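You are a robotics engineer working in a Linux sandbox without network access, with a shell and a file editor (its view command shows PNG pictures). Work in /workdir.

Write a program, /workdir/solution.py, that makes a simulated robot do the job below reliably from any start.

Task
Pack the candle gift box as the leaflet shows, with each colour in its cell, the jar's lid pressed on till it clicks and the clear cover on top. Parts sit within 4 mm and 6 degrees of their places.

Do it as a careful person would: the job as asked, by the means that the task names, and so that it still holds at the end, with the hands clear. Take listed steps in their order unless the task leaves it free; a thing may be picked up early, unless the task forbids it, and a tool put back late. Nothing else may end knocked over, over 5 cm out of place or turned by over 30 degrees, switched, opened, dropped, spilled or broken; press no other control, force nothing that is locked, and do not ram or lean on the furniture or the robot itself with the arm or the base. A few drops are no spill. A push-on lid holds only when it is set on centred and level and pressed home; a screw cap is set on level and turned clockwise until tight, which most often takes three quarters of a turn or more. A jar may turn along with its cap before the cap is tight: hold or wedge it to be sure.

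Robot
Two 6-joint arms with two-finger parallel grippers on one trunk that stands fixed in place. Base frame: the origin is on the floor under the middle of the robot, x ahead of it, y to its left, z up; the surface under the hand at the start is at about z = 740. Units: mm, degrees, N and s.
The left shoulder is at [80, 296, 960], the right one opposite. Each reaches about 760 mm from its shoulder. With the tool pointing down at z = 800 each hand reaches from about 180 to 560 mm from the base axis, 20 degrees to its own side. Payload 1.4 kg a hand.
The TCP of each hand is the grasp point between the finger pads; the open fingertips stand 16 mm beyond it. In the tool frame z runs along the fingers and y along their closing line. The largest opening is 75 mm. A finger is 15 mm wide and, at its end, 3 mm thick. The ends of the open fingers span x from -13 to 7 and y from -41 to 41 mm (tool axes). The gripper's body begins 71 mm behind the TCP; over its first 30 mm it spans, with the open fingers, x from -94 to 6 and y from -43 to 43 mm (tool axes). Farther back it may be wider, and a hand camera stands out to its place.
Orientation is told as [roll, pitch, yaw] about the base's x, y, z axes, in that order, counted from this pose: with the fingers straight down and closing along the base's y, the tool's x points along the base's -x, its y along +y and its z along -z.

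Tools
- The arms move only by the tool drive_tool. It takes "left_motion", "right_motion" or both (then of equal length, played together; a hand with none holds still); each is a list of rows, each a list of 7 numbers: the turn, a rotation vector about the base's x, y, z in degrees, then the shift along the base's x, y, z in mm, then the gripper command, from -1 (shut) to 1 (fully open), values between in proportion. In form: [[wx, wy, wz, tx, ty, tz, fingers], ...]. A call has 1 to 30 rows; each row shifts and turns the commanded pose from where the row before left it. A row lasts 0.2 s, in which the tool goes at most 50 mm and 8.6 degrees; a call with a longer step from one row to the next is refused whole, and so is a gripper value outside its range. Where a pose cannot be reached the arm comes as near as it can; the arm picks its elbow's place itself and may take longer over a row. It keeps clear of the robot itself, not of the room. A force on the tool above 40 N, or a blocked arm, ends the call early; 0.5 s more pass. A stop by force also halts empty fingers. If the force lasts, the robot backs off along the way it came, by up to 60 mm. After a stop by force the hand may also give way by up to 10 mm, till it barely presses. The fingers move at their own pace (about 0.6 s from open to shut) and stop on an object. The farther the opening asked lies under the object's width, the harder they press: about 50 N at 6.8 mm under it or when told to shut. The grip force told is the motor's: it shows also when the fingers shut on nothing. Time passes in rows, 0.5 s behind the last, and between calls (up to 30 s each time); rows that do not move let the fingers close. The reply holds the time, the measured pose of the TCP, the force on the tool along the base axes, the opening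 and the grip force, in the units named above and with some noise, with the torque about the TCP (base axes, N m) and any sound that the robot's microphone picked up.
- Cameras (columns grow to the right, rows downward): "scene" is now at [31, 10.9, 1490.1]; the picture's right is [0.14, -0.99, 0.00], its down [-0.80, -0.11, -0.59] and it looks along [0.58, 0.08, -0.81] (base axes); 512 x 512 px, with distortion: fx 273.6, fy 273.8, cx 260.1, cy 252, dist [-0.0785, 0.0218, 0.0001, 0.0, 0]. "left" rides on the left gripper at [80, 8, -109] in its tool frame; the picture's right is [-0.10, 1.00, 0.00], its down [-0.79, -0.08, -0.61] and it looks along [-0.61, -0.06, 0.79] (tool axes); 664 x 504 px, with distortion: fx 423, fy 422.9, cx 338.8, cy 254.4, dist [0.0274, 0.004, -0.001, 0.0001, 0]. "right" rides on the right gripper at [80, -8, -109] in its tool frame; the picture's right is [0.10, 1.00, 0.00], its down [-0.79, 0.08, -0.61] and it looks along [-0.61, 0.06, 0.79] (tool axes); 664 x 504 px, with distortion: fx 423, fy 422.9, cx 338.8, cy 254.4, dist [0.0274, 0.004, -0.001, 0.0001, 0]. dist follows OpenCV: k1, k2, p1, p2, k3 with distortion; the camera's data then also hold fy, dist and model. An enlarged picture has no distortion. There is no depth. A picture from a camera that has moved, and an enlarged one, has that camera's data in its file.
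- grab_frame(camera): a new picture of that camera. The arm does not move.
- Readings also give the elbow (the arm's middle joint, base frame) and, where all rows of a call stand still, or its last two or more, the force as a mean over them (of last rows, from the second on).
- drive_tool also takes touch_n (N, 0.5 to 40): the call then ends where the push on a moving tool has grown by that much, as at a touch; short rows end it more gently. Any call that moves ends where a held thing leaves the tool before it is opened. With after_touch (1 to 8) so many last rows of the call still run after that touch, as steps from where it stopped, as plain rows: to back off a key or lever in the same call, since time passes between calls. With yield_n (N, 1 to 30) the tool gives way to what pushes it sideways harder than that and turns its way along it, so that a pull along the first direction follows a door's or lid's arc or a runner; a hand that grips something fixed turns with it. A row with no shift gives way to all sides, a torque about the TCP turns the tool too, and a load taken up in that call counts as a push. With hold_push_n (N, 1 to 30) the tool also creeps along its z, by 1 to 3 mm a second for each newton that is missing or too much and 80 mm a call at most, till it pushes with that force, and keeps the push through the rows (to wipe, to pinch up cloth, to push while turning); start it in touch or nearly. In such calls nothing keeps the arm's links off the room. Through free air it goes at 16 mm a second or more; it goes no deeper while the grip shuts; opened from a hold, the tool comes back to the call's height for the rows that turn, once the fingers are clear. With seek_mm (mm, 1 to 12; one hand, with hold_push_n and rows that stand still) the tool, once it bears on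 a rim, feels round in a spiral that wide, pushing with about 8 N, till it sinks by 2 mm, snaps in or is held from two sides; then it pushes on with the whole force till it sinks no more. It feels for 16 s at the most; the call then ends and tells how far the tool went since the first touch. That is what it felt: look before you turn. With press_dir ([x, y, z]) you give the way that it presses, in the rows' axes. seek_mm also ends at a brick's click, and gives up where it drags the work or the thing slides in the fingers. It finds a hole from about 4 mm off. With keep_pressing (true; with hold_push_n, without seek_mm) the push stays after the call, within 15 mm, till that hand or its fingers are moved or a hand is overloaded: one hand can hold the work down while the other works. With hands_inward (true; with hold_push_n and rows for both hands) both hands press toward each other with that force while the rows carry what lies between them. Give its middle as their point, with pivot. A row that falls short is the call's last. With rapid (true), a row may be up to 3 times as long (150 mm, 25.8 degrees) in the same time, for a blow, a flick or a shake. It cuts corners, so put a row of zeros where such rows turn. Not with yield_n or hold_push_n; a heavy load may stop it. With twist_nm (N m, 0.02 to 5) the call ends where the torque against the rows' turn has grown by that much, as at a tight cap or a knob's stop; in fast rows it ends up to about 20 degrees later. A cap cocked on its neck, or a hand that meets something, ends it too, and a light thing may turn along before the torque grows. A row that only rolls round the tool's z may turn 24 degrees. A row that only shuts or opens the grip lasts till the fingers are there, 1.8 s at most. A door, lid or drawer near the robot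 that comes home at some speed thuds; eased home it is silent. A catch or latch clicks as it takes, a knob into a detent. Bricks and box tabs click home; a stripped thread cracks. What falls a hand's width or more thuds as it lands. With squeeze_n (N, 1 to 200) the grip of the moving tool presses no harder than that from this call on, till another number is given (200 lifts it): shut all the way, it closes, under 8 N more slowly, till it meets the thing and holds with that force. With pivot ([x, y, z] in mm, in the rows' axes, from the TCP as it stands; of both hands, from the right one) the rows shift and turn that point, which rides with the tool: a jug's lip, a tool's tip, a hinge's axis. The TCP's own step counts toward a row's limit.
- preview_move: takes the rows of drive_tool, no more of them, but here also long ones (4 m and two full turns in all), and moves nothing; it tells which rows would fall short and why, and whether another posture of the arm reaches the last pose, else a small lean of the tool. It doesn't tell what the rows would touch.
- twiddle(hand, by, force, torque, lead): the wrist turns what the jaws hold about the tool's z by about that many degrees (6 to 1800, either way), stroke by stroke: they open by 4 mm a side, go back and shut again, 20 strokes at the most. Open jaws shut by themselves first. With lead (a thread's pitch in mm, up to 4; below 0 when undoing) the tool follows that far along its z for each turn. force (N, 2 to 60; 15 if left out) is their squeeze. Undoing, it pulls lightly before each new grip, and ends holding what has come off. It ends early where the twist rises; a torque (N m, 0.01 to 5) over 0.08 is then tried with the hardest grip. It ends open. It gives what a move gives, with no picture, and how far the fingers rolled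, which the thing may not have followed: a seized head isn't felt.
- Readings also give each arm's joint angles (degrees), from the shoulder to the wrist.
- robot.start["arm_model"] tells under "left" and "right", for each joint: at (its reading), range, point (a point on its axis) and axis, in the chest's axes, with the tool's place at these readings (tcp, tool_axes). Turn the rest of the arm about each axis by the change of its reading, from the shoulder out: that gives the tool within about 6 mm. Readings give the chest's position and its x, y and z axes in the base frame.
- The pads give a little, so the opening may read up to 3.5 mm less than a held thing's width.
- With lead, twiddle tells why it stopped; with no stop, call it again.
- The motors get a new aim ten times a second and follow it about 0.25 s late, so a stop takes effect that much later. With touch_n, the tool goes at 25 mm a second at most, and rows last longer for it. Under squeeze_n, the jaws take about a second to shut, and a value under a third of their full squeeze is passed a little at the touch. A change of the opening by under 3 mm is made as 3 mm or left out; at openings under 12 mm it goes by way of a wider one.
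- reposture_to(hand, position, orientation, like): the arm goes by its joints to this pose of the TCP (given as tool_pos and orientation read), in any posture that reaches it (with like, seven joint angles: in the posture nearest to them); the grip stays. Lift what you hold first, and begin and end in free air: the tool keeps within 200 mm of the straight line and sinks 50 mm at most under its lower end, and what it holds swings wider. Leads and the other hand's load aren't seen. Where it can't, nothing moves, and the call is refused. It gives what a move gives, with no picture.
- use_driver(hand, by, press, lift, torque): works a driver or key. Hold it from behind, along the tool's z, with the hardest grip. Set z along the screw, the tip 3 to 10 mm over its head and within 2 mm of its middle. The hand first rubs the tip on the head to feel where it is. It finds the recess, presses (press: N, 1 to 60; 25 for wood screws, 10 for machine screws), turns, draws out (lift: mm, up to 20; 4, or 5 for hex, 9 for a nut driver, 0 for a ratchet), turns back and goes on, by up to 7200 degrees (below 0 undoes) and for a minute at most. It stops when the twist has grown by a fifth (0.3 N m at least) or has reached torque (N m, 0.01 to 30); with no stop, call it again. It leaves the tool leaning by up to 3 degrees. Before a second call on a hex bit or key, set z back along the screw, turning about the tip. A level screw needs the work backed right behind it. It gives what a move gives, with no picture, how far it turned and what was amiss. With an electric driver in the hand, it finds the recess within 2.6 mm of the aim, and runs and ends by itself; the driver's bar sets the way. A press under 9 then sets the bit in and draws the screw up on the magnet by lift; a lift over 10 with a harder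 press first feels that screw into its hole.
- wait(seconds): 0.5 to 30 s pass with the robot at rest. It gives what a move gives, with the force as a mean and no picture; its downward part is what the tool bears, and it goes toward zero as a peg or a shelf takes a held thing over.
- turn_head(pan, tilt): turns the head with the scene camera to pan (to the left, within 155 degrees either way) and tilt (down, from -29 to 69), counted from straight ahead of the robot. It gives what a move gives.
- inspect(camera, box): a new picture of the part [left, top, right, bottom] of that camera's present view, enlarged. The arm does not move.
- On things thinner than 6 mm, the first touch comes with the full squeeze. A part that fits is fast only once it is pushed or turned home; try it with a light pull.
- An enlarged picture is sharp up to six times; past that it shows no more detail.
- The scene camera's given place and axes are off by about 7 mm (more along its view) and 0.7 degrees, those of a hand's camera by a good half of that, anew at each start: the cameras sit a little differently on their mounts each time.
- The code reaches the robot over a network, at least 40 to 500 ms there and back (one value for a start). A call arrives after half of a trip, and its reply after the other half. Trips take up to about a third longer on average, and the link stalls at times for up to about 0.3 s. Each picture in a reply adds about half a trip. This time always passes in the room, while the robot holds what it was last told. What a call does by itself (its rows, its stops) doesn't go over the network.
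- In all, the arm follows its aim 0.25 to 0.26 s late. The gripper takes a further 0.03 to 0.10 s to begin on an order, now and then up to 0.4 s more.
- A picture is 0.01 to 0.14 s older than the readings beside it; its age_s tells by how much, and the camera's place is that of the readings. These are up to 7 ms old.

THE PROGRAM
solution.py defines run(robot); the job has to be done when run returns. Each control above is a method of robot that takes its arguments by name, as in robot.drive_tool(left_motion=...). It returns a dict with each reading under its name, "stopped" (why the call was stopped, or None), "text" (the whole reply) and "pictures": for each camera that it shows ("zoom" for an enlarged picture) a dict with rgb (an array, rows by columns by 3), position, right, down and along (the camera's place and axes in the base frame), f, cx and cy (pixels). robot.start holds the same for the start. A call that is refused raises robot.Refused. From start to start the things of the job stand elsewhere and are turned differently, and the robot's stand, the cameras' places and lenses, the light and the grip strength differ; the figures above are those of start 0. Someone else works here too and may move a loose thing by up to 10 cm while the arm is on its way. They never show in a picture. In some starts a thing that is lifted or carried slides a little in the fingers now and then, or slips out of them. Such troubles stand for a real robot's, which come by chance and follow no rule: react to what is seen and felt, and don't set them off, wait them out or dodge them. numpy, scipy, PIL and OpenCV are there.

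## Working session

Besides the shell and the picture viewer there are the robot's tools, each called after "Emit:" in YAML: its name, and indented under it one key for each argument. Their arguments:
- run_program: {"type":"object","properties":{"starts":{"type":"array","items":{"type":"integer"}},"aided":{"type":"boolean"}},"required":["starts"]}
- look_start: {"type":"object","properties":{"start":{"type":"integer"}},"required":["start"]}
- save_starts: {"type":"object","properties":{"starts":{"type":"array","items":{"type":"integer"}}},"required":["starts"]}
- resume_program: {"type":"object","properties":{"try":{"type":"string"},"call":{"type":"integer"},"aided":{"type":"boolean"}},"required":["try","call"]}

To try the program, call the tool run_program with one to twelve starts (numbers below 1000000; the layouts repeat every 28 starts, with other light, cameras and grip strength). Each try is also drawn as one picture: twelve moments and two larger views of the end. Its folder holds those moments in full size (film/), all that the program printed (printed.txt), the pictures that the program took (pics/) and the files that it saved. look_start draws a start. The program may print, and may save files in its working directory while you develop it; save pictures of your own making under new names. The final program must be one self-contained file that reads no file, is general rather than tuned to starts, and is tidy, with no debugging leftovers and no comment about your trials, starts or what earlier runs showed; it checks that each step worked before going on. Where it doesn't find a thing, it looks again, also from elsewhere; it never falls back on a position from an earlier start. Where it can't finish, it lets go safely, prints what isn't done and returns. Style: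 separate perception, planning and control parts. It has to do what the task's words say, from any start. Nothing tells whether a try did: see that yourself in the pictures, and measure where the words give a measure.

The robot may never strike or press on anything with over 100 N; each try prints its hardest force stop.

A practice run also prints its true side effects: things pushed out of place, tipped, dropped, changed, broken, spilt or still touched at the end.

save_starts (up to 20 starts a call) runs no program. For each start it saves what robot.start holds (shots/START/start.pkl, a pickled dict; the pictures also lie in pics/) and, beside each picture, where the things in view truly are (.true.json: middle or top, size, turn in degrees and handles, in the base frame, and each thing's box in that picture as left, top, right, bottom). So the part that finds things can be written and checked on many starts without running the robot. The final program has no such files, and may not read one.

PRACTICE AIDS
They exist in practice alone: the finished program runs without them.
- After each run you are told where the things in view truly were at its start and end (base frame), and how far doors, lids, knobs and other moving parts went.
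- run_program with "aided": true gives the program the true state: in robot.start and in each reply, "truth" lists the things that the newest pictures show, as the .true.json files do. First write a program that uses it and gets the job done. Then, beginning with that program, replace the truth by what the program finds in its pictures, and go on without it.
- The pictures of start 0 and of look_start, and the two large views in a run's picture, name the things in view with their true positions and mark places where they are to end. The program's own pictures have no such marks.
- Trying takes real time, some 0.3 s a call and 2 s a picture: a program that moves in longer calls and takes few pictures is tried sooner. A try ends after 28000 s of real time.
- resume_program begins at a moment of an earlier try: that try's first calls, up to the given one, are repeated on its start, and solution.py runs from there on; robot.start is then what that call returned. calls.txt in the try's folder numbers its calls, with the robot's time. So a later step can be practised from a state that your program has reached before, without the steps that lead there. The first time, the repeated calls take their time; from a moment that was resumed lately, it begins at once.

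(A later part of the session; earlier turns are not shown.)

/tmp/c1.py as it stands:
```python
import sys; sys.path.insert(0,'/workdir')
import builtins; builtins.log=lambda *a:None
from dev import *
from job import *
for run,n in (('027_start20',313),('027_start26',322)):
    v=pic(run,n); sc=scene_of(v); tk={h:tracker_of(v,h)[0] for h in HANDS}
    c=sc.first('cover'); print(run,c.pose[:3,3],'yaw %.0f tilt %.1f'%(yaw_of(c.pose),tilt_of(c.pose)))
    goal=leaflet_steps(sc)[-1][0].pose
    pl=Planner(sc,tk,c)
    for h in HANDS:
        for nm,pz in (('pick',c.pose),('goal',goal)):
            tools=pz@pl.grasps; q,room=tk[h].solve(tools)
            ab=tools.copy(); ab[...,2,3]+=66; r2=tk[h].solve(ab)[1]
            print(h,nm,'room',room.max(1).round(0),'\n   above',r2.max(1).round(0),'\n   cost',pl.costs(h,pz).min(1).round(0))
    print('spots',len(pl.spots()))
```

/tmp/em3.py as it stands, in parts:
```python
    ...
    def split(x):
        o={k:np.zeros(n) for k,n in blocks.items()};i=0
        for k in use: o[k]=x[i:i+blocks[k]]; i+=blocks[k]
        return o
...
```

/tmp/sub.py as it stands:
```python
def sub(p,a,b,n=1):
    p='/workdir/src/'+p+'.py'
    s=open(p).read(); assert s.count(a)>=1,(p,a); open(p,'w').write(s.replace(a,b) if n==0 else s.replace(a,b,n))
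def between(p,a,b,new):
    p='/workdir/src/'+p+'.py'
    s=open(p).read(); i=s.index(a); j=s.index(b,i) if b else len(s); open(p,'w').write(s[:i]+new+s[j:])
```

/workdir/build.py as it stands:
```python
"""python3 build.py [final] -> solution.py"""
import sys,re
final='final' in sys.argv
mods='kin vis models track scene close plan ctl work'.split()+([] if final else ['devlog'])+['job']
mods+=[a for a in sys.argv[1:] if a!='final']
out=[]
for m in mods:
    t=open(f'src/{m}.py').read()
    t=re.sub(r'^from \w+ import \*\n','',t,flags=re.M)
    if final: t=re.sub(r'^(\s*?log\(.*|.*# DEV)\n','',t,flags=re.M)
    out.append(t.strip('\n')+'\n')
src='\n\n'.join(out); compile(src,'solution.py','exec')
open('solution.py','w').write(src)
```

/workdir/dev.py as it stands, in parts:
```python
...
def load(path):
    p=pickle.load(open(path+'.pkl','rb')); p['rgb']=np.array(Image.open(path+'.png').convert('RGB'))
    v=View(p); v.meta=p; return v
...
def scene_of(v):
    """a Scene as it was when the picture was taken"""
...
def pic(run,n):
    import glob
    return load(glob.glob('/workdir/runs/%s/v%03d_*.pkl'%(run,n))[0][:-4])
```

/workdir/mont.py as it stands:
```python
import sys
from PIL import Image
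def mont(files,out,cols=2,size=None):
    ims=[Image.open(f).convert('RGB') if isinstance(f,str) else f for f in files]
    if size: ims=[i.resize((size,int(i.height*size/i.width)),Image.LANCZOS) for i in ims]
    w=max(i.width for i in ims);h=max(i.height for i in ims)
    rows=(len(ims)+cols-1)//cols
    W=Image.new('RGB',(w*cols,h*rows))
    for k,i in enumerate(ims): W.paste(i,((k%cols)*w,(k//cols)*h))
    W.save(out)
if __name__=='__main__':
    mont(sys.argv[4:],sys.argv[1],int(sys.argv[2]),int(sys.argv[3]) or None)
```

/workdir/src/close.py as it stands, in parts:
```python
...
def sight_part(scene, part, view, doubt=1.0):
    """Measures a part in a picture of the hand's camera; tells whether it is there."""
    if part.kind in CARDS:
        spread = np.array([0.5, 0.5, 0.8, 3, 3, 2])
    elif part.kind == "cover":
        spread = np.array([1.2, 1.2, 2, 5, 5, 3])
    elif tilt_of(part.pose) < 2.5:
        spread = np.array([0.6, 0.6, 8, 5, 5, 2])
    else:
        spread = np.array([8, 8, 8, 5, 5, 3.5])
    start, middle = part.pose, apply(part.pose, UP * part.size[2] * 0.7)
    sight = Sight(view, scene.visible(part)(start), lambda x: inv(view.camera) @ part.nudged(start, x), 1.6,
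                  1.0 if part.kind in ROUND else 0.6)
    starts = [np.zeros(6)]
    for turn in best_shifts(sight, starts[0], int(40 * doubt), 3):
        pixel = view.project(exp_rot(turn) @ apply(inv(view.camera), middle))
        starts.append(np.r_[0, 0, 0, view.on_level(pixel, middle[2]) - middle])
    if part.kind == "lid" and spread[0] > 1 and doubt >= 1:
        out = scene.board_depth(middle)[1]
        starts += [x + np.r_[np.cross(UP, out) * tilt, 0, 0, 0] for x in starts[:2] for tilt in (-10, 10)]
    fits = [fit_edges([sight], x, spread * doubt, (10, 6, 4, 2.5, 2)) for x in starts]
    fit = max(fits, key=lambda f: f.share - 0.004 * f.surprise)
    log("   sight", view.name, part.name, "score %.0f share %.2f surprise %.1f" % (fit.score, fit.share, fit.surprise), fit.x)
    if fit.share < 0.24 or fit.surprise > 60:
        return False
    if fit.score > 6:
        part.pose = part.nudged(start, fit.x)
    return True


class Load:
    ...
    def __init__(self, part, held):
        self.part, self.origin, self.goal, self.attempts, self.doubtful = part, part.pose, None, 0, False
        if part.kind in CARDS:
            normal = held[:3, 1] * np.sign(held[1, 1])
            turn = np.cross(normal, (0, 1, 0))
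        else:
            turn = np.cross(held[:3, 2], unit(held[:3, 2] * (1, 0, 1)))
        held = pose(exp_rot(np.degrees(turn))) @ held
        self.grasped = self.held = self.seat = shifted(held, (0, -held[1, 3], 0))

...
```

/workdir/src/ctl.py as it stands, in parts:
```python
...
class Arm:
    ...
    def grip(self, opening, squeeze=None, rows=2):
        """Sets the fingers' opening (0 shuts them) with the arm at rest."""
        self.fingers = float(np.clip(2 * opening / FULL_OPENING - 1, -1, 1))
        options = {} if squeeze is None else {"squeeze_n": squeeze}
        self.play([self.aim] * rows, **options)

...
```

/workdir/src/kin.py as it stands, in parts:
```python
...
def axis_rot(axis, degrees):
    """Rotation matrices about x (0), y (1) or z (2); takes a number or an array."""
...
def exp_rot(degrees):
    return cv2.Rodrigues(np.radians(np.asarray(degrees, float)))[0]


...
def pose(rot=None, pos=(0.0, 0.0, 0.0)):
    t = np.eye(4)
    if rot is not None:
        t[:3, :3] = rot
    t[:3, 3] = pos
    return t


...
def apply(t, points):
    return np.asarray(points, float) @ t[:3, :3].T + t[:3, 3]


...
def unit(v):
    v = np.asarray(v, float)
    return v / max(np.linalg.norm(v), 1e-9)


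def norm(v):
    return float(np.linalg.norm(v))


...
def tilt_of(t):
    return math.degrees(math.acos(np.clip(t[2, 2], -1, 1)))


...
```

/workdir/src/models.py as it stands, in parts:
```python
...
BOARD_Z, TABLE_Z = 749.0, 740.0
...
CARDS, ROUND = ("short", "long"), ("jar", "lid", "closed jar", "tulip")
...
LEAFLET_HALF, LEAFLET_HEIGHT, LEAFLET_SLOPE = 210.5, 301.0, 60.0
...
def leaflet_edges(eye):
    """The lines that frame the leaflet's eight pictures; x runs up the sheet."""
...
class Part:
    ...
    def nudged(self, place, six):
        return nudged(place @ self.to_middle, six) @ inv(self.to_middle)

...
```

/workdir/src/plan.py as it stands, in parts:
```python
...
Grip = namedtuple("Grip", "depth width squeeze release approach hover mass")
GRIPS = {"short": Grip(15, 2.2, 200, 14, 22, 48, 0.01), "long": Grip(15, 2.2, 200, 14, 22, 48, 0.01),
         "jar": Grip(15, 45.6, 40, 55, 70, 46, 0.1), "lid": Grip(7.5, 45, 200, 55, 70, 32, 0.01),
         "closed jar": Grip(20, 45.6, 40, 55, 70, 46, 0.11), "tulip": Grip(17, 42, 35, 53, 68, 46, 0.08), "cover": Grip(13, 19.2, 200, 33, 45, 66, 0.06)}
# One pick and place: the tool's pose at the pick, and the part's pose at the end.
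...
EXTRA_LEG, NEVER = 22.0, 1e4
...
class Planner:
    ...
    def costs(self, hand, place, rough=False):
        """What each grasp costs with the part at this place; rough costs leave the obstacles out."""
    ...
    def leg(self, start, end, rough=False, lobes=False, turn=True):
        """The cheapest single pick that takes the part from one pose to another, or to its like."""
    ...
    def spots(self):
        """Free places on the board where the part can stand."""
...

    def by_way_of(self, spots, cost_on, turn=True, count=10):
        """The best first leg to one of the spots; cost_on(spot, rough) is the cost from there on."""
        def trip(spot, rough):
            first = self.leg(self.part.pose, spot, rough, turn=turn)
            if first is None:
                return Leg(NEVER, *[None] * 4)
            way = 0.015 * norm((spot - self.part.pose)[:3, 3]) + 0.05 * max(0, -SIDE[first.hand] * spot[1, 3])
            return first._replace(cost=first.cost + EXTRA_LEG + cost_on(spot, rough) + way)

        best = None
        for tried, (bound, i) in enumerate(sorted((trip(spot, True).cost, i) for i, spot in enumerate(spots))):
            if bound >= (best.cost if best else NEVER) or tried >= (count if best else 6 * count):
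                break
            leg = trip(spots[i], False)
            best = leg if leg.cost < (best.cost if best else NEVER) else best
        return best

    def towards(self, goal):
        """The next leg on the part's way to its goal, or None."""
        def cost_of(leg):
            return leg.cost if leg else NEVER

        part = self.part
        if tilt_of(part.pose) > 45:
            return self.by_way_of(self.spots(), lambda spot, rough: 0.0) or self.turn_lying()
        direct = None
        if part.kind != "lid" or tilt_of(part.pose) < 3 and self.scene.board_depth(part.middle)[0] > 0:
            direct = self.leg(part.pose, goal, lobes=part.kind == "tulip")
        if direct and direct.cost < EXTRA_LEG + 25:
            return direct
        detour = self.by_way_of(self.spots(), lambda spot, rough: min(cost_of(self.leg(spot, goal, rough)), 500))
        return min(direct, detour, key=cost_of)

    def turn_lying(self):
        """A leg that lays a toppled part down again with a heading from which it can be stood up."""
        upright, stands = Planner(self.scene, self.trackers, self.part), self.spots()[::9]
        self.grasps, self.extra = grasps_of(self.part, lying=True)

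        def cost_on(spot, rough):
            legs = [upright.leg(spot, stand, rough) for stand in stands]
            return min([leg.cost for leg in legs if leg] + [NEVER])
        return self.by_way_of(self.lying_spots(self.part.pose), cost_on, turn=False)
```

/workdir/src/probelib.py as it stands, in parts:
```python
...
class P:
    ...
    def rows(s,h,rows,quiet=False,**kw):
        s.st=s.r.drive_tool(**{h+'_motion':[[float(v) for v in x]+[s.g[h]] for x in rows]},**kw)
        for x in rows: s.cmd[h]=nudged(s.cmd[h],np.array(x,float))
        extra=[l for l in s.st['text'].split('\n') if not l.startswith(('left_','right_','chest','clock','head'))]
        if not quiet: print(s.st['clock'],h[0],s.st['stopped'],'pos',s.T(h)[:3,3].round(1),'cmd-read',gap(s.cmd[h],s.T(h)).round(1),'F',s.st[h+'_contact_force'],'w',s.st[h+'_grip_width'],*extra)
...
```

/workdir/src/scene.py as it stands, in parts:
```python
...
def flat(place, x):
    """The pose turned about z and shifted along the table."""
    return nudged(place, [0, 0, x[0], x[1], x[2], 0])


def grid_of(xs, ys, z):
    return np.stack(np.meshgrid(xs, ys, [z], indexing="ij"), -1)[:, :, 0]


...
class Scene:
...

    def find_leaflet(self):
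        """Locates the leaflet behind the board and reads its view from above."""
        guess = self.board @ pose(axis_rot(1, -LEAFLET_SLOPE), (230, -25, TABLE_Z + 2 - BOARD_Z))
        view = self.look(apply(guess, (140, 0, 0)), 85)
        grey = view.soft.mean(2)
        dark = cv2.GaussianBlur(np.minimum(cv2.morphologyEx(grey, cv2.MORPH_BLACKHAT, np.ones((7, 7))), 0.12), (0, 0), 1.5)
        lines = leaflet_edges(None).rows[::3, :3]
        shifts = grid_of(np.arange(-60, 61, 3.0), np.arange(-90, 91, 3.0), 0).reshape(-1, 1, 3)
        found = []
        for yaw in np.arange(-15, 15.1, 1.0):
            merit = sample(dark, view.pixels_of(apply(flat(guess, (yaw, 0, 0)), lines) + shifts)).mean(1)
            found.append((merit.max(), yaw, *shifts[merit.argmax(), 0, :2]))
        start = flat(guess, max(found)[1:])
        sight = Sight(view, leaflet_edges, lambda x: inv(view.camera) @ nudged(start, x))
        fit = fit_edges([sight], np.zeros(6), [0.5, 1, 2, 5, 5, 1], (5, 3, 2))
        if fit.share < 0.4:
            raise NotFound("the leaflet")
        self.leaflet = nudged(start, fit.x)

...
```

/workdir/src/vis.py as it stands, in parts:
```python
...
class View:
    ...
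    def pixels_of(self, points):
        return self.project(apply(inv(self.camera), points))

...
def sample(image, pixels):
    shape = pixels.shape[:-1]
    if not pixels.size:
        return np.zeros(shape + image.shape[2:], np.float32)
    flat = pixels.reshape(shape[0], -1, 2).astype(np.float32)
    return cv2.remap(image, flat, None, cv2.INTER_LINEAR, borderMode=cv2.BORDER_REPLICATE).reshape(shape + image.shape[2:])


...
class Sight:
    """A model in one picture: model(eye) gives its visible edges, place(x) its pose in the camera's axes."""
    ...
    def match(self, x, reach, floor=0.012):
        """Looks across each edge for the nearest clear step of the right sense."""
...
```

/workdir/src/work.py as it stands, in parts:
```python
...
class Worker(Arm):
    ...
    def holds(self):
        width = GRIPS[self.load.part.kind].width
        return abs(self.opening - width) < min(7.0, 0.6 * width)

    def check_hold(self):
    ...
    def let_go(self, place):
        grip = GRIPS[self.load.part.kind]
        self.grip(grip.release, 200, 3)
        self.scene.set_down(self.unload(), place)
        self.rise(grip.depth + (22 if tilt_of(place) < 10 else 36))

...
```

```bash
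cd /workdir; cat > /tmp/e1.py <<'EOF'
import sys; sys.path.insert(0,'/tmp')
from sub import *
sub('plan','''        part = self.part
        if tilt_of(part.pose) > 45:
            return self.by_way_of(self.spots(), lambda spot, rough: 0.0) or self.turn_lying()
''','''        part = self.part
        if tilt_of(part.pose) > 45:
            return self.by_way_of(self.spots(), lambda spot, rough: 0.0) or self.turn_lying()
        if part.kind == "cover" and min(self.costs(hand, part.pose).min() for hand in self.trackers) > NEVER:
            # Fingers that shut askew on the bow turn the cover into line with them.
            for skew in (15, 30, 42, 54):
                legs = [self.leg(part.pose @ pose(axis_rot(2, sign * skew)), goal) for sign in (1, -1)]
                if any(legs):
                    return min(legs, key=cost_of)
''')
sub('plan','"cover": Grip(13, 19.2, 200, 33, 45, 66, 0.06)','"cover": Grip(13, 19.2, 200, 33, 74, 66, 0.06)')
sub('close','''        if part.kind in CARDS:
            normal''','''        if part.kind not in ROUND:
            normal''')
sub('close','''            turn = np.cross(normal, (0, 1, 0))
        else:
            turn = np.cross(held[:3, 2], unit(held[:3, 2] * (1, 0, 1)))
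        held = pose(exp_rot(np.degrees(turn))) @ held
''','''            turn = np.cross(normal, (0, 1, 0))
        else:
            turn = np.cross(held[:3, 2], unit(held[:3, 2] * (1, 0, 1)))
        held = pose(exp_rot(np.degrees(turn) / np.sinc(math.asin(norm(turn)) / math.pi))) @ held
''')
EOF
python3 /tmp/e1.py; cat /tmp/sub.py; sed -i 's/for h in HANDS:$/print(Planner(sc,tk,c).towards(goal))\n    for h in ():/' /tmp/c1.py; python3 /tmp/c1.py; grep -n "cover\|grab_frame\|inspect" runs/027_start20/calls.txt | head -2; grep -n "LEG\|SURVEY\|TROUBLE" runs/027_start20/log.txt | sed -n 36,48p | cut -c1-150; grep -n "box v" runs/027_start20/log.txt | sed -n '/^6[3-6]/p'; python3 - <<'EOF'
n=0
for l in open('/workdir/runs/027_start20/calls.txt'):
    if 'inspect' in l or 'grab_frame' in l:
        if 148<=n<=153: print(n,l.strip()[:120])
        n+=1
EOF
```

```text
def sub(p,a,b,n=1):
    p='/workdir/src/'+p+'.py'
    s=open(p).read(); assert s.count(a)>=1,(p,a); open(p,'w').write(s.replace(a,b) if n==0 else s.replace(a,b,n))
def between(p,a,b,new):
    p='/workdir/src/'+p+'.py'
    s=open(p).read(); i=s.index(a); j=s.index(b,i) if b else len(s); open(p,'w').write(s[:i]+new+s[j:])
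027_start20 [657.91 535.82 740.29] yaw 113 tilt 2.3
Leg(cost=np.float64(33.385001824109715), hand='left', part=<models.Part object at 0x7f5bf070a7b0>, pick=array([[ -0.58,   0.22,   0.78, 654.33],
       [  0.11,   0.97,  -0.2 , 539.85],
       [ -0.81,  -0.03,  -0.59, 831.74],
       [  0.  ,   0.  ,   0.  ,   1.  ]]), drop=array([[  0.01,  -1.  ,   0.  , 528.95],
       [  1.  ,   0.01,   0.  ,  59.03],
       [  0.  ,  -0.  ,   1.  , 753.  ],
       [  0.  ,   0.  ,   0.  ,   1.  ]]))
spots 12
027_start26 [519.49 474.75 749.  ] yaw 110 tilt 0.0
Leg(cost=np.float64(22.807466981767085), hand='left', part=<models.Part object at 0x7f5bf00f1b20>, pick=array([[  0.54,  -0.82,   0.2 , 520.03],
       [ -0.77,  -0.57,  -0.28, 473.95],
       [  0.34,  -0.  ,  -0.94, 842.38],
       [  0.  ,   0.  ,   0.  ,   1.  ]]), drop=array([[ -0.02,  -1.  ,  -0.  , 546.9 ],
       [  1.  ,  -0.02,  -0.  ,  80.54],
       [ -0.  ,   0.  ,   1.  , 753.  ],
       [  0.  ,   0.  ,   0.  ,   1.  ]]))
spots 12
6:6 10.4 s grab_frame
7:7 10.6 s inspect
601:LEG 796 green tulip right cost 10 [384.41 -37.25 775.59] -> [466.94  59.87 754.  ] [ 0.43  0.12 -0.9 ]
626:SURVEY 14 box [528.94  59.02] -0.77
628:LEG 836 orange tulip right cost 8 [ 381.69 -155.95  776.01] -> [466.17   1.86 754.  ] [ 0.23  0.21 -0.95]
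650:SURVEY 14 box [528.94  59.03] -0.76
653:SURVEY 14 box [528.94  59.03] -0.76
662:SURVEY 14 box [528.94  59.03] -0.76
663:TROUBLE the part for the next place cannot be found or reached
665:SURVEY 14 box [528.95  59.03] -0.76
667:SURVEY 14 box [528.94  59.02] -0.76
676:SURVEY 14 box [528.94  59.02] -0.76
677:TROUBLE the part for the next place cannot be found or reached
679:SURVEY 14 box [528.95  59.02] -0.76
681:SURVEY 14 box [528.95  59.03] -0.76
649:   box v151 score 362 share 0.80 [0.01 0.   0.  ]
652:   box v154 score 363 share 0.81 [ 0.  0. -0.]
664:   box v167 score 362 share 0.80 [-0.    0.01  0.  ]
666:   box v170 score 362 share 0.80 [-0.   -0.01 -0.01]
148 494 847.7 s grab_frame
149 498 856.5 s grab_frame
150 500 860.0 s grab_frame
151 505 872.0 s inspect
152 506 872.2 s inspect
153 507 872.3 s inspect
```

```bash
cd /workdir; cat > /tmp/e2.py <<'EOF'
import sys; sys.path.insert(0,'/tmp')
from sub import *
between('close','''        if part.kind not in ROUND:
            normal''','''        self.grasped =''','''        # The shut fingers have squared the part: a round one's axis lies between them, another's faces lie on them.
        axis, normal = held[:3, 2], held[:3, 1] * np.sign(held[1, 1])
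        held = pose(turn_onto(axis, axis * (1, 0, 1)) if part.kind in ROUND else turn_onto(normal, (0, 1, 0))) @ held
''')
EOF
python3 /tmp/e2.py; sed -n 1,75p src/kin.py
```

```text
import contextlib
import copy
import itertools
import math
from collections import namedtuple

import numpy as np
import cv2
from scipy.spatial.transform import Rotation

# ---------------------------------------------------------------- geometry helpers

HANDS = ("left", "right")
SIDE = {"left": 1.0, "right": -1.0}
TOOL_DOWN = np.diag([-1.0, 1.0, -1.0])
UP = np.array([0.0, 0.0, 1.0])


def axis_rot(axis, degrees):
    """Rotation matrices about x (0), y (1) or z (2); takes a number or an array."""
    a = np.radians(np.asarray(degrees, float))
    i, j = (axis + 1) % 3, (axis + 2) % 3
    m = np.zeros(a.shape + (3, 3))
    m[..., axis, axis] = 1.0
    m[..., i, i] = m[..., j, j] = np.cos(a)
    m[..., j, i] = np.sin(a)
    m[..., i, j] = -np.sin(a)
    return m


def exp_rot(degrees):
    return cv2.Rodrigues(np.radians(np.asarray(degrees, float)))[0]


def log_rot(m):
    return Rotation.from_matrix(m).as_rotvec(degrees=True)


def pose(rot=None, pos=(0.0, 0.0, 0.0)):
    t = np.eye(4)
    if rot is not None:
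        t[:3, :3] = rot
    t[:3, 3] = pos
    return t


def inv(t):
    return pose(t[:3, :3].T, -t[:3, :3].T @ t[:3, 3])


def apply(t, points):
    return np.asarray(points, float) @ t[:3, :3].T + t[:3, 3]


def shifted(t, by):
    return pose(t[:3, :3], t[:3, 3] + by)


def nudged(t, six):
    """The pose turned about its own origin and shifted, both in the outer axes."""
    return pose(exp_rot(six[:3]) @ t[:3, :3], t[:3, 3] + six[3:6])


def gap(target, now):
    """Turn (degrees) and shift (mm) that lead from one pose to another."""
    return np.r_[log_rot(target[:3, :3] @ now[:3, :3].T), target[:3, 3] - now[:3, 3]]


def unit(v):
    v = np.asarray(v, float)
    return v / max(np.linalg.norm(v), 1e-9)


def norm(v):
    return float(np.linalg.norm(v))
```

```bash
cd /workdir; cat > /tmp/e3.py <<'EOF'
import sys; sys.path.insert(0,'/tmp')
from sub import *
sub('kin','''def pose(rot=None''','''def turn_onto(a, b):
    """The least rotation that takes one direction to another."""
    axis = np.cross(a, b)
    return exp_rot(unit(axis) * math.degrees(math.atan2(norm(axis), np.dot(a, b))))


def pose(rot=None''')
between('scene','''    def find_leaflet(self):''','''        sight = Sight(view, leaflet_edges''','''    def find_leaflet(self):
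        """Locates the leaflet behind the board by the frames of its pictures."""
        guess = self.board @ pose(axis_rot(1, -LEAFLET_SLOPE), (215, -25, TABLE_Z + 2 - BOARD_Z))
        view = self.look(apply(guess, (140, 0, 0)), 125)
        grey = view.soft.mean(2)
        dark = cv2.GaussianBlur(np.minimum(cv2.morphologyEx(grey, cv2.MORPH_BLACKHAT, np.ones((5, 5))), 0.12), (0, 0), 1.2)
        lines = leaflet_edges(None).rows[::3, :3]
        shifts = grid_of(np.arange(-75, 76, 3.0), np.arange(-210, 211, 3.0), 0).reshape(-1, 1, 3)
        found = []
        for yaw in np.arange(-22, 22.1, 1.0):
            merit = sample(dark, view.pixels_of(apply(flat(guess, (yaw, 0, 0)), lines) + shifts)).mean(1)
            found.append((merit.max(), yaw, *shifts[merit.argmax(), 0, :2]))
        start = flat(guess, max(found)[1:])
        view = self.look(apply(start, (140, 0, 0)), 85)
''')
EOF
python3 /tmp/e3.py; sed -n 1,75p src/vis.py | grep -n "def sample" -A12; cat > /tmp/l2.py <<'EOF'
import sys,time; sys.path.insert(0,'/workdir')
import builtins; builtins.log=lambda *a:None
from dev import *
from job import *
import scene as S
# emulate the enlarged 125-px window from the whole view (blurrier than the true one): a harder test
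seen=set()
for d in sorted(glob.glob('/workdir/runs/02[37]_start*')):
    st=int(d.split('start')[1])
    run=d.split('/')[-1]
    w=pic(run,0); last=pic(run,5 if st==22 else 12); sc=scene_of(last); L=sc.leaflet
    w.camera=nudged(w.told,sc.error); sc.wide=w
    z=pic(run,4); z.camera=nudged(z.told,sc.error)
    calls=[]
    def look(c=None,half=0):
        if half==125:
            px=np.clip(w.pixels_of(c),half,512-half).round().astype(int)
            p=dict(w.meta); s=512/250
            K=np.array([[w.focal[0],0,w.centre[0]],[0,w.focal[1],w.centre[1]],[0,0,1]]) if hasattr(w,'centre') else None
            calls.append(c); return w
        calls.append(c); return z
    sc.look=look; t=time.time()
    try: sc.find_leaflet()
    except NotFound as e: print(run,e); continue
    print(run,'%.1fs'%(time.time()-t),(sc.leaflet-L)[:3,3])
EOF
python3 /tmp/l2.py
```

```text
72:def sample(image, pixels):
73-    shape = pixels.shape[:-1]
74-    if not pixels.size:
75-        return np.zeros(shape + image.shape[2:], np.float32)
023_start28 the leaflet cannot be found
023_start29 the leaflet cannot be found
023_start30 the leaflet cannot be found
023_start32 the leaflet cannot be found
023_start34 the leaflet cannot be found
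023_start35 the leaflet cannot be found
023_start36 the leaflet cannot be found
023_start37 the leaflet cannot be found
023_start40 the leaflet cannot be found
023_start43 the leaflet cannot be found
023_start44 the leaflet cannot be found
023_start47 the leaflet cannot be found
027_start20 the leaflet cannot be found
027_start21 the leaflet cannot be found
027_start22 the leaflet cannot be found
027_start23 the leaflet cannot be found
027_start24 the leaflet cannot be found
027_start25 the leaflet cannot be found
027_start26 the leaflet cannot be found
027_start27 the leaflet cannot be found
027_start33 the leaflet cannot be found
027_start39 the leaflet cannot be found
027_start41 the leaflet cannot be found
027_start42 the leaflet cannot be found
```

```bash
cd /workdir; cat > /tmp/e3.py <<'EOF'
import sys; sys.path.insert(0,'/tmp')
from sub import *
between('scene','''    def find_leaflet(self):''','''        sight = Sight(view, leaflet_edges''','''    def spot_leaflet(self, guess):
        """The best match of the leaflet's frames near a guessed pose: its merit, its pose and the picture."""
        view = self.look(apply(guess, (140, 0, 0)), 85)
        grey = view.soft.mean(2)
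        dark = cv2.GaussianBlur(np.minimum(cv2.morphologyEx(grey, cv2.MORPH_BLACKHAT, np.ones((7, 7))), 0.12), (0, 0), 1.5)
        lines = leaflet_edges(None).rows[::3, :3]
        shifts = grid_of(np.arange(-72, 73, 3.0), np.arange(-75, 76, 3.0), 0).reshape(-1, 1, 3)
        found = []
        for yaw in np.arange(-22, 22.1, 1.0):
            merit = sample(dark, view.pixels_of(apply(flat(guess, (yaw, 0, 0)), lines) + shifts)).mean(1)
            found.append((merit.max(), yaw, *shifts[merit.argmax(), 0, :2]))
        return max(found)[0], flat(guess, max(found)[1:]), view

    def find_leaflet(self):
        """Locates the leaflet behind the board."""
        guesses = [self.board @ pose(axis_rot(1, -LEAFLET_SLOPE), (215, y, TABLE_Z + 2 - BOARD_Z)) for y in (-135, -25, 85)]
        _, start, view = max(map(self.spot_leaflet, guesses), key=lambda match: match[0])
''')
EOF
python3 /tmp/e3.py; cat > /tmp/l2.py <<'EOF'
import sys,time; sys.path.insert(0,'/workdir')
import builtins; builtins.log=lambda *a:None
from dev import *
from job import *
for d in sorted(glob.glob('/workdir/runs/02[37]_start*')):
    st=int(d.split('start')[1]); run=d.split('/')[-1]
    last=pic(run,5 if st==22 else 12); sc=scene_of(last); L=sc.leaflet
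    z=pic(run,4); z.camera=nudged(z.told,sc.error)
    sc.look=lambda c=None,half=0: z; t=time.time()
    try: sc.find_leaflet()
    except NotFound as e: print(run,e); continue
    print(run,'%.1fs'%(time.time()-t),(sc.leaflet-L)[:3,3].round(0),end=' | ')
EOF
python3 /tmp/l2.py; python3 mkresume.py 027_start20 153 153 1
```

```text
023_start28 4.6s [ 0.  0. -0.] | 023_start29 4.5s [-0. -0.  0.] | 023_start30 4.5s [ 0.  0. -0.] | 023_start32 4.6s [-0.  0.  0.] | 023_start34 4.6s [-0. -0.  0.] | 023_start35 4.5s [ 0. -0. -0.] | 023_start36 4.5s [ 0.  0. -0.] | 023_start37 4.3s [-0. -0.  0.] | 023_start40 4.5s [ 0.  0. -0.] | 023_start43 4.4s [-0.  0.  0.] | 023_start44 4.7s [-0.  0.  0.] | 023_start47 4.4s [ 9. -1.  2.] | 027_start20 4.5s [-0.  0.  0.] | 027_start21 4.4s [-0. -0.  0.] | 027_start22 4.7s [   8. -101.    0.] | 027_start23 4.5s [-0.  0.  0.] | 027_start24 4.3s [ 0. -0. -0.] | 027_start25 4.4s [ 0.  0. -0.] | 027_start26 4.5s [-0. -0. -0.] | 027_start27 4.5s [-0. -0.  0.] | 027_start33 4.2s [-0.  0.  0.] | 027_start39 4.3s [ 0.  0. -0.] | 027_start41 4.3s [-0.  0.  0.] | 027_start42 4.3s [ 0. -0. -0.] | 
```

Emit:
resume_program:
  try: "027_start20"
  call: 507

```text
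start 20: the program ran to its end; ended at 1200 s after 255 calls; force stops 0; side effects: giftset cover on the floor; picture: runs/028_start20/film.png
truly, at the start (base frame, mm): short card divider middle [533.0, 295.0, 766.0], turned 0.0 degrees; short card divider middle [533.0, 262.0, 766.0], turned 0.0 degrees; long card divider middle [533.0, 229.0, 766.0], turned 0.0 degrees; long card divider middle [533.0, 196.0, 766.0], turned 0.0 degrees; pink tulip gift candle middle [378.0, 94.0, 776.0], turned 41.0 degrees; pink tulip gift candle middle [357.0, -322.0, 776.0], turned 125.0 degrees; green tulip gift candle middle [566.0, -261.0, 776.0], turned -49.0 degrees; green tulip gift candle middle [717.0, -239.0, 760.0], turned -75.0 degrees; orange tulip gift candle middle [384.0, -151.0, 776.0], turned -158.0 degrees; orange tulip gift candle middle [326.0, -29.0, 767.0], turned 67.0 degrees; blue tulip gift candle middle [433.0, -406.0, 760.0], turned -175.0 degrees; blue tulip gift candle middle [524.0, -88.0, 776.0], turned 13.0 degrees; white jar candle middle [493.0, -185.0, 773.0], turned 165.0 degrees; clear box cover middle [645.0, 542.0, 791.0], turned -66.0 degrees; wooden jar lid middle [485.0, -267.0, 757.0], turned 94.0 degrees
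truly, at the end (base frame, mm): short card divider middle [559.0, 66.0, 771.0], turned -90.0 degrees; short card divider middle [497.0, 66.0, 771.0], turned -90.0 degrees; long card divider middle [528.0, 36.0, 771.0], turned 0.0 degrees; long card divider middle [528.0, 95.0, 771.0], turned 0.0 degrees; pink tulip gift candle middle [591.0, 10.0, 781.0], turned 30.0 degrees; pink tulip gift candle middle [467.0, 124.0, 781.0], turned -150.0 degrees; green tulip gift candle middle [591.0, 66.0, 781.0], turned -30.0 degrees; green tulip gift candle middle [467.0, 66.0, 781.0], turned -29.0 degrees; orange tulip gift candle middle [467.0, 10.0, 781.0], turned -150.0 degrees; orange tulip gift candle middle [589.0, 124.0, 781.0], turned 90.0 degrees; blue tulip gift candle middle [529.0, 10.0, 781.0], turned 30.0 degrees; blue tulip gift candle middle [529.0, 123.0, 781.0], turned 30.0 degrees; white jar candle middle [528.0, 68.0, 778.0], turned -165.0 degrees; wooden jar lid middle [528.0, 68.0, 804.0], turned 144.0 degrees
Stopped: the part for the next place cannot be found or reached.
Not in place: cover
```

```bash
cd /workdir; grep -v "step\|  box" runs/028_start20/log.txt | cut -c1-200 | head -50; ls runs/028_start20/*.png | head -16; python3 mont.py /tmp/m.png 3 520 $(ls runs/028_start20/*cover*.png | head -6)
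```

```text
SURVEY 14 box [528.94  59.02] -0.76
      cover [122.63 478.48  -8.7 ] tilt 2.3 yaw 113.9 share 0.68
      short divider [31.4  -0.45  5.04] tilt 0.1 yaw 90.0 share 0.00
      short divider [-30.75  -0.49   5.02] tilt 0.1 yaw 89.9 share 0.00
      long divider [ -0.33 -29.6    4.95] tilt 0.1 yaw 0.2 share 0.00
      long divider [-0.38 28.14  4.92] tilt 0.1 yaw 0.2 share 0.00
      closed jar [0.01 1.5  5.06] tilt 0.1 yaw 48.7 share 0.64
      orange tulip [61.98 57.68  5.  ] tilt 0.0 yaw 29.6 share 0.64
      green tulip [63.11 -0.35  4.99] tilt 0.0 yaw 29.7 share 0.70
      pink tulip [ 63.17 -56.9    5.  ] tilt 0.0 yaw 29.7 share 0.75
      blue tulip [ 1.65 56.98  5.  ] tilt 0.0 yaw 30.2 share 0.77
      blue tulip [  1.45 -56.04   5.  ] tilt 0.0 yaw 89.7 share 0.76
      pink tulip [-60.5   57.73   5.  ] tilt 0.0 yaw 89.9 share 0.71
      green tulip [-60.52  -0.52   5.  ] tilt 0.0 yaw 89.9 share 0.73
      orange tulip [-60.59 -56.83   5.  ] tilt 0.0 yaw 30.0 share 0.68
LEG 873 cover left cost 33 [658.97 536.85 776.27] -> [528.94  59.02 753.  ] [ 0.78 -0.2  -0.59]
   travel left lack -12.0 41
   sight v004 cover score 29 share 0.55 surprise 0.7 [-0.31 -0.27 -0.24 -0.82 -2.22  1.69]
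      settle 0 [-0.13  0.13 -0.08 -0.02  0.56 -0.31]
   sight v005 cover score 63 share 0.35 surprise 7.4 [ 0.88  0.4  -0.57  0.88 -0.03  3.12]
      settle 2 [ 0.9   1.01 -0.07 -0.25 -0.16  0.33]
   gripped 41.8 [ 0.91  1.32  0.19 -1.03  0.16 -0.27]
   rise [-0.51  0.93  0.05 -2.92 -1.04 27.1 ]
TROUBLE the cover was not caught
   travel left lack -10.2 42
SURVEY 13 box [528.93  59.12] -0.76
      short divider [31.4  -0.45  5.04] tilt 0.1 yaw 90.0 share 0.00
      short divider [-30.75  -0.49   5.02] tilt 0.1 yaw 89.9 share 0.00
      long divider [ -0.33 -29.6    4.95] tilt 0.1 yaw 0.2 share 0.00
      long divider [-0.38 28.14  4.92] tilt 0.1 yaw 0.2 share 0.00
SURVEY 13 box [528.94  59.12] -0.76
      short divider [31.4  -0.45  5.04] tilt 0.1 yaw 90.0 share 0.00
      short divider [-30.75  -0.49   5.02] tilt 0.1 yaw 89.9 share 0.00
      long divider [ -0.33 -29.6    4.95] tilt 0.1 yaw 0.2 share 0.00
      long divider [-0.38 28.14  4.92] tilt 0.1 yaw 0.2 share 0.00
      TEXT heard: thud, thud
   travel left lack -12.0 31
   travel left lack -12.0 18
   travel left lack -12.0 16
   travel left lack -12.0 16
   travel right lack -12.0 31
   travel right lack -12.0 17
   travel right lack -12.0 16
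   travel right lack -12.0 17
SURVEY 13 box [528.94  59.12] -0.76
      short divider [31.4  -0.45  5.04] tilt 0.1 yaw 90.0 share 0.00
      short divider [-30.75  -0.49   5.02] tilt 0.1 yaw 89.9 share 0.00
      long divider [ -0.33 -29.6    4.95] tilt 0.1 yaw 0.2 share 0.00
      long divider [-0.38 28.14  4.92] tilt 0.1 yaw 0.2 share 0.00
TROUBLE the part for the next place cannot be found or reached
runs/028_start20/film.png
runs/028_start20/v000_s_.png
runs/028_start20/v001_sz_survey.png
runs/028_start20/v002_sz_survey.png
runs/028_start20/v003_sz_survey.png
runs/028_start20/v004_l_cover_pick.png
runs/028_start20/v005_l_cover_pick.png
runs/028_start20/v006_sz_survey.png
runs/028_start20/v007_sz_survey.png
runs/028_start20/v008_sz_survey.png
runs/028_start20/v009_sz_survey.png
runs/028_start20/v010_sz_survey.png
runs/028_start20/v011_sz_survey.png
runs/028_start20/v012_sz_survey.png
runs/028_start20/v013_sz_survey.png
runs/028_start20/v014_sz_survey.png
```

View /tmp/m.png

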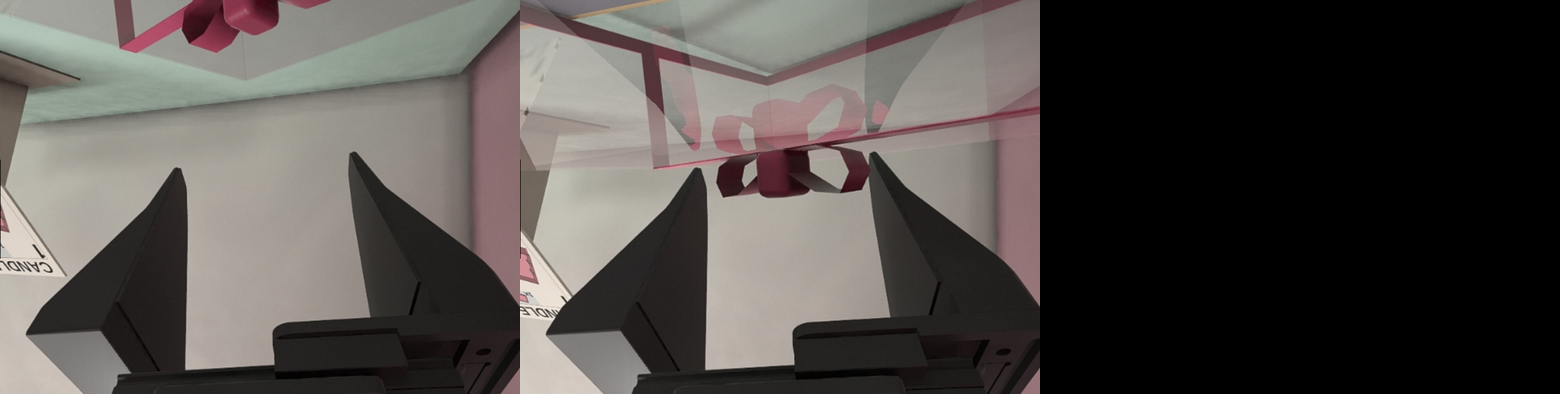

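```bash
cd /workdir; cat > /tmp/e4.py <<'EOF'
import sys; sys.path.insert(0,'/tmp')
from sub import *
between('plan','''        if part.kind == "cover" and min(self.costs''','''        direct = None''','''        if part.kind == "cover" and min(self.costs(hand, part.pose).min() for hand in self.trackers) > NEVER:
            return self.fetch_askew()
''')
sub('plan','''    def turn_lying(self):''','''    def fetch_askew(self):
        """A leg that brings the cover nearer when its bow can be reached only at a slant."""
        for skew in (15, 30, 42, 54):
            starts = [self.part.pose @ pose(axis_rot(2, sign * skew)) for sign in (1, -1)]
            legs = [leg for leg in (self.by_way_of(self.spots(), lambda spot, rough: 0.0, start=start) for start in starts) if leg]
            if legs:
                return min(legs, key=lambda leg: leg.cost)
        return None

    def turn_lying(self):''')
sub('plan','def by_way_of(self, spots, cost_on, turn=True, count=10):','def by_way_of(self, spots, cost_on, turn=True, start=None, count=10):')
sub('plan','first = self.leg(self.part.pose, spot, rough, turn=turn)','first = self.leg(self.part.pose if start is None else start, spot, rough, turn=turn)')
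sub('work','''        width = GRIPS[self.load.part.kind].width
        return abs(self.opening - width) < min(7.0, 0.6 * width)
''','''        """Whether the fingers' opening fits the load; a bow that is taken askew is wider."""
        kind = self.load.part.kind
        play = min(7.0, 0.6 * GRIPS[kind].width)
        return -play < self.opening - GRIPS[kind].width < (45 if kind == "cover" else play)
''')
sub('work','''        self.grip(grip.release, 200, 3)
        self.scene.set_down''','''        self.grip(grip.release + 2 * max(0.0, self.opening - grip.width - 1), 200, 3)
        self.scene.set_down''')
EOF
python3 /tmp/e4.py; python3 /tmp/c1.py | grep -v "^   *\[" | cut -c1-150;  python3 mkresume.py 027_start20 153 153 1
```

```text
027_start20 [657.91 535.82 740.29] yaw 113 tilt 2.3
Leg(cost=np.float64(54.89609500424469), hand='left', part=<models.Part object at 0x7fb49d416660>, pick=array([[ -0.58,   0.22,   0.78, 654.33],
spots 12
027_start26 [519.49 474.75 749.  ] yaw 110 tilt 0.0
Leg(cost=np.float64(37.84633076108568), hand='left', part=<models.Part object at 0x7fb49cb99d90>, pick=array([[ -0.52,   0.82,   0.24, 517.02],
spots 12
```

Emit:
resume_program:
  try: "027_start20"
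  call: 507

```text
start 20: the program ran to its end; ended at 959 s after 54 calls; force stops 0; side effects: none; picture: runs/029_start20/film.png
truly, at the start (base frame, mm): short card divider middle [533.0, 295.0, 766.0], turned 0.0 degrees; short card divider middle [533.0, 262.0, 766.0], turned 0.0 degrees; long card divider middle [533.0, 229.0, 766.0], turned 0.0 degrees; long card divider middle [533.0, 196.0, 766.0], turned 0.0 degrees; pink tulip gift candle middle [378.0, 94.0, 776.0], turned 41.0 degrees; pink tulip gift candle middle [357.0, -322.0, 776.0], turned 125.0 degrees; green tulip gift candle middle [566.0, -261.0, 776.0], turned -49.0 degrees; green tulip gift candle middle [717.0, -239.0, 760.0], turned -75.0 degrees; orange tulip gift candle middle [384.0, -151.0, 776.0], turned -158.0 degrees; orange tulip gift candle middle [326.0, -29.0, 767.0], turned 67.0 degrees; blue tulip gift candle middle [433.0, -406.0, 760.0], turned -175.0 degrees; blue tulip gift candle middle [524.0, -88.0, 776.0], turned 13.0 degrees; white jar candle middle [493.0, -185.0, 773.0], turned 165.0 degrees; clear box cover middle [645.0, 542.0, 791.0], turned -66.0 degrees; wooden jar lid middle [485.0, -267.0, 757.0], turned 94.0 degrees
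truly, at the end (base frame, mm): short card divider middle [559.0, 66.0, 771.0], turned -90.0 degrees; short card divider middle [497.0, 65.0, 771.0], turned -90.0 degrees; long card divider middle [528.0, 36.0, 771.0], turned 0.0 degrees; long card divider middle [528.0, 95.0, 771.0], turned 0.0 degrees; pink tulip gift candle middle [591.0, 10.0, 781.0], turned 30.0 degrees; pink tulip gift candle middle [467.0, 124.0, 781.0], turned -150.0 degrees; green tulip gift candle middle [591.0, 66.0, 781.0], turned -30.0 degrees; green tulip gift candle middle [467.0, 66.0, 781.0], turned -29.0 degrees; orange tulip gift candle middle [467.0, 9.0, 781.0], turned -150.0 degrees; orange tulip gift candle middle [589.0, 124.0, 781.0], turned 90.0 degrees; blue tulip gift candle middle [529.0, 10.0, 781.0], turned 30.0 degrees; blue tulip gift candle middle [529.0, 123.0, 781.0], turned 30.0 degrees; white jar candle middle [528.0, 68.0, 778.0], turned -165.0 degrees; clear box cover middle [529.0, 65.0, 799.0], turned -90.0 degrees; wooden jar lid middle [528.0, 68.0, 804.0], turned 144.0 degrees
The gift box is packed.
```

```bash
cd /workdir; grep -v "step\|  box\|tulip\|divider\|jar" runs/029_start20/log.txt | cut -c1-170 | head -50; rm -f src/resume.py; python3 build.py; python3 mont.py /tmp/m.png 4 400 $(ls runs/029_start20/*cover*.png | head -8)
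```

```text
SURVEY 14 box [528.94  59.02] -0.76
      cover [122.69 478.51  -8.65] tilt 2.2 yaw 113.9 share 0.68
LEG 873 cover left cost 55 [659.01 536.84 776.32] -> [524.28 407.64 749.  ] [ 0.78 -0.2  -0.59]
   travel left lack -12.0 41
   sight v004 cover score 29 share 0.56 surprise 0.5 [-0.27 -0.29 -0.15 -0.76 -1.89  1.55]
      settle 0 [-0.07 -0.05  0.02  0.3   0.68  1.08]
   sight v005 cover score 60 share 0.34 surprise 7.5 [ 0.86  0.4  -0.53  0.88  0.03  3.23]
      settle 1 [0.93 1.05 0.6  0.38 0.33 1.19]
   gripped 41.3 [ 0.86  1.37  0.82 -0.44  0.53  0.31]
   rise [-0.15  0.24 -0.06 -0.03 -1.65 65.42]
   travel left lack -12.0 38
   load v006 None score 25 share 0.13 surprise 0.9 [ 0.17  5.16  0.13 -1.31 -0.01 -0.75]
      settle 0 [ 0.18 -0.61 -0.09  2.82  0.17  2.88]
   push [-0. -0. -1.] 0.0 [ 0.06 -0.28 -0.16  0.56 -1.19 -1.26] [-0.9  1.  -0.5]
   rise [ 0.19 -0.58  0.15  2.07  1.04 37.83]
   travel left lack -11.5 43
SURVEY 14 box [528.94  59.03] -0.76
      cover [-16.85 361.84  -3.  ] tilt 1.2 yaw 134.8 share 0.59
LEG 911 cover left cost 16 [517.28 420.45 781.99] -> [528.94  59.03 753.  ] [ 0.35 -0.36 -0.87]
   travel left lack -12.0 33
   sight v010 cover score 83 share 0.75 surprise 1.3 [-0.23 -0.38 -1.14 -2.26 -1.39  2.21]
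      settle 0 [-0.09 -0.22  0.03  0.89 -0.03 -0.26]
   sight v011 cover score 78 share 0.66 surprise 0.0 [ 0.03  0.06 -0.01  0.22 -0.17  0.11]
      settle 0 [-0.05 -0.12  0.02  0.58 -0.83  0.49]
   gripped 19.2 [-0.05 -0.12  0.01  0.67 -1.02  0.49]
   rise [-0.21  0.54  0.09 -0.99 -0.52 65.76]
   travel left lack -1.0 31
   learn v012 True blur 4.9 score 194 share 0.55 surprise 0.6 [-0.04  0.14 -0.05 -0.44 -0.43 -0.37]
   load v012 v013 score 189 share 0.53 surprise 1.0 [-0.12 -0.09  0.37 -0.09 -0.34 -0.17]
      settle 1 [ 0.21  0.33  0.21 -0.65 -0.09  1.91]
      settle 2 [ 0.11 -0.03 -0.15 -0.25  0.02  0.64]
   learn v014 True blur 4.0 score 194 share 0.50 surprise 1.7 [ 0.07  0.01  0.14  0.18  0.91 -0.03]
   load v014 v015 score 199 share 0.58 surprise 0.6 [-0.03 -0.19  0.1   0.79 -0.09 -0.63]
      settle 2 [0.05 0.11 0.07 0.08 0.13 0.69]
   lower 26
   push [-0. -0. -1.] 0.0 [-0.04  0.04  0.07  0.56  0.21 -0.28] [-2.7  0.7 -2.2]
   lower 12
   push [-0. -0. -1.] 0.0 [-0.03  0.09  0.15  0.83 -0.03 -0.82] [-1.1  0.6 -1.4]
   lower -1
   push [-0. -0. -1.] 0.0 [-0.1   0.09  0.09 -0.14 -0.25 -3.44] [ 0.6 -0.3  1.3]
   push [-0. -0. -1.] 3.4 [ 0.37  0.15  0.23 -0.64  1.16 -2.32] [-0.7  0.2  2.3]
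   rise [-0.09 -0.09 -0.06  1.13 -0.77 33.64]
   travel left lack -7.3 38
SURVEY 14 box [529.1   58.84] -0.75
      cover [2.26 0.22 4.  ] tilt 0.1 yaw 89.8 share 0.44
```

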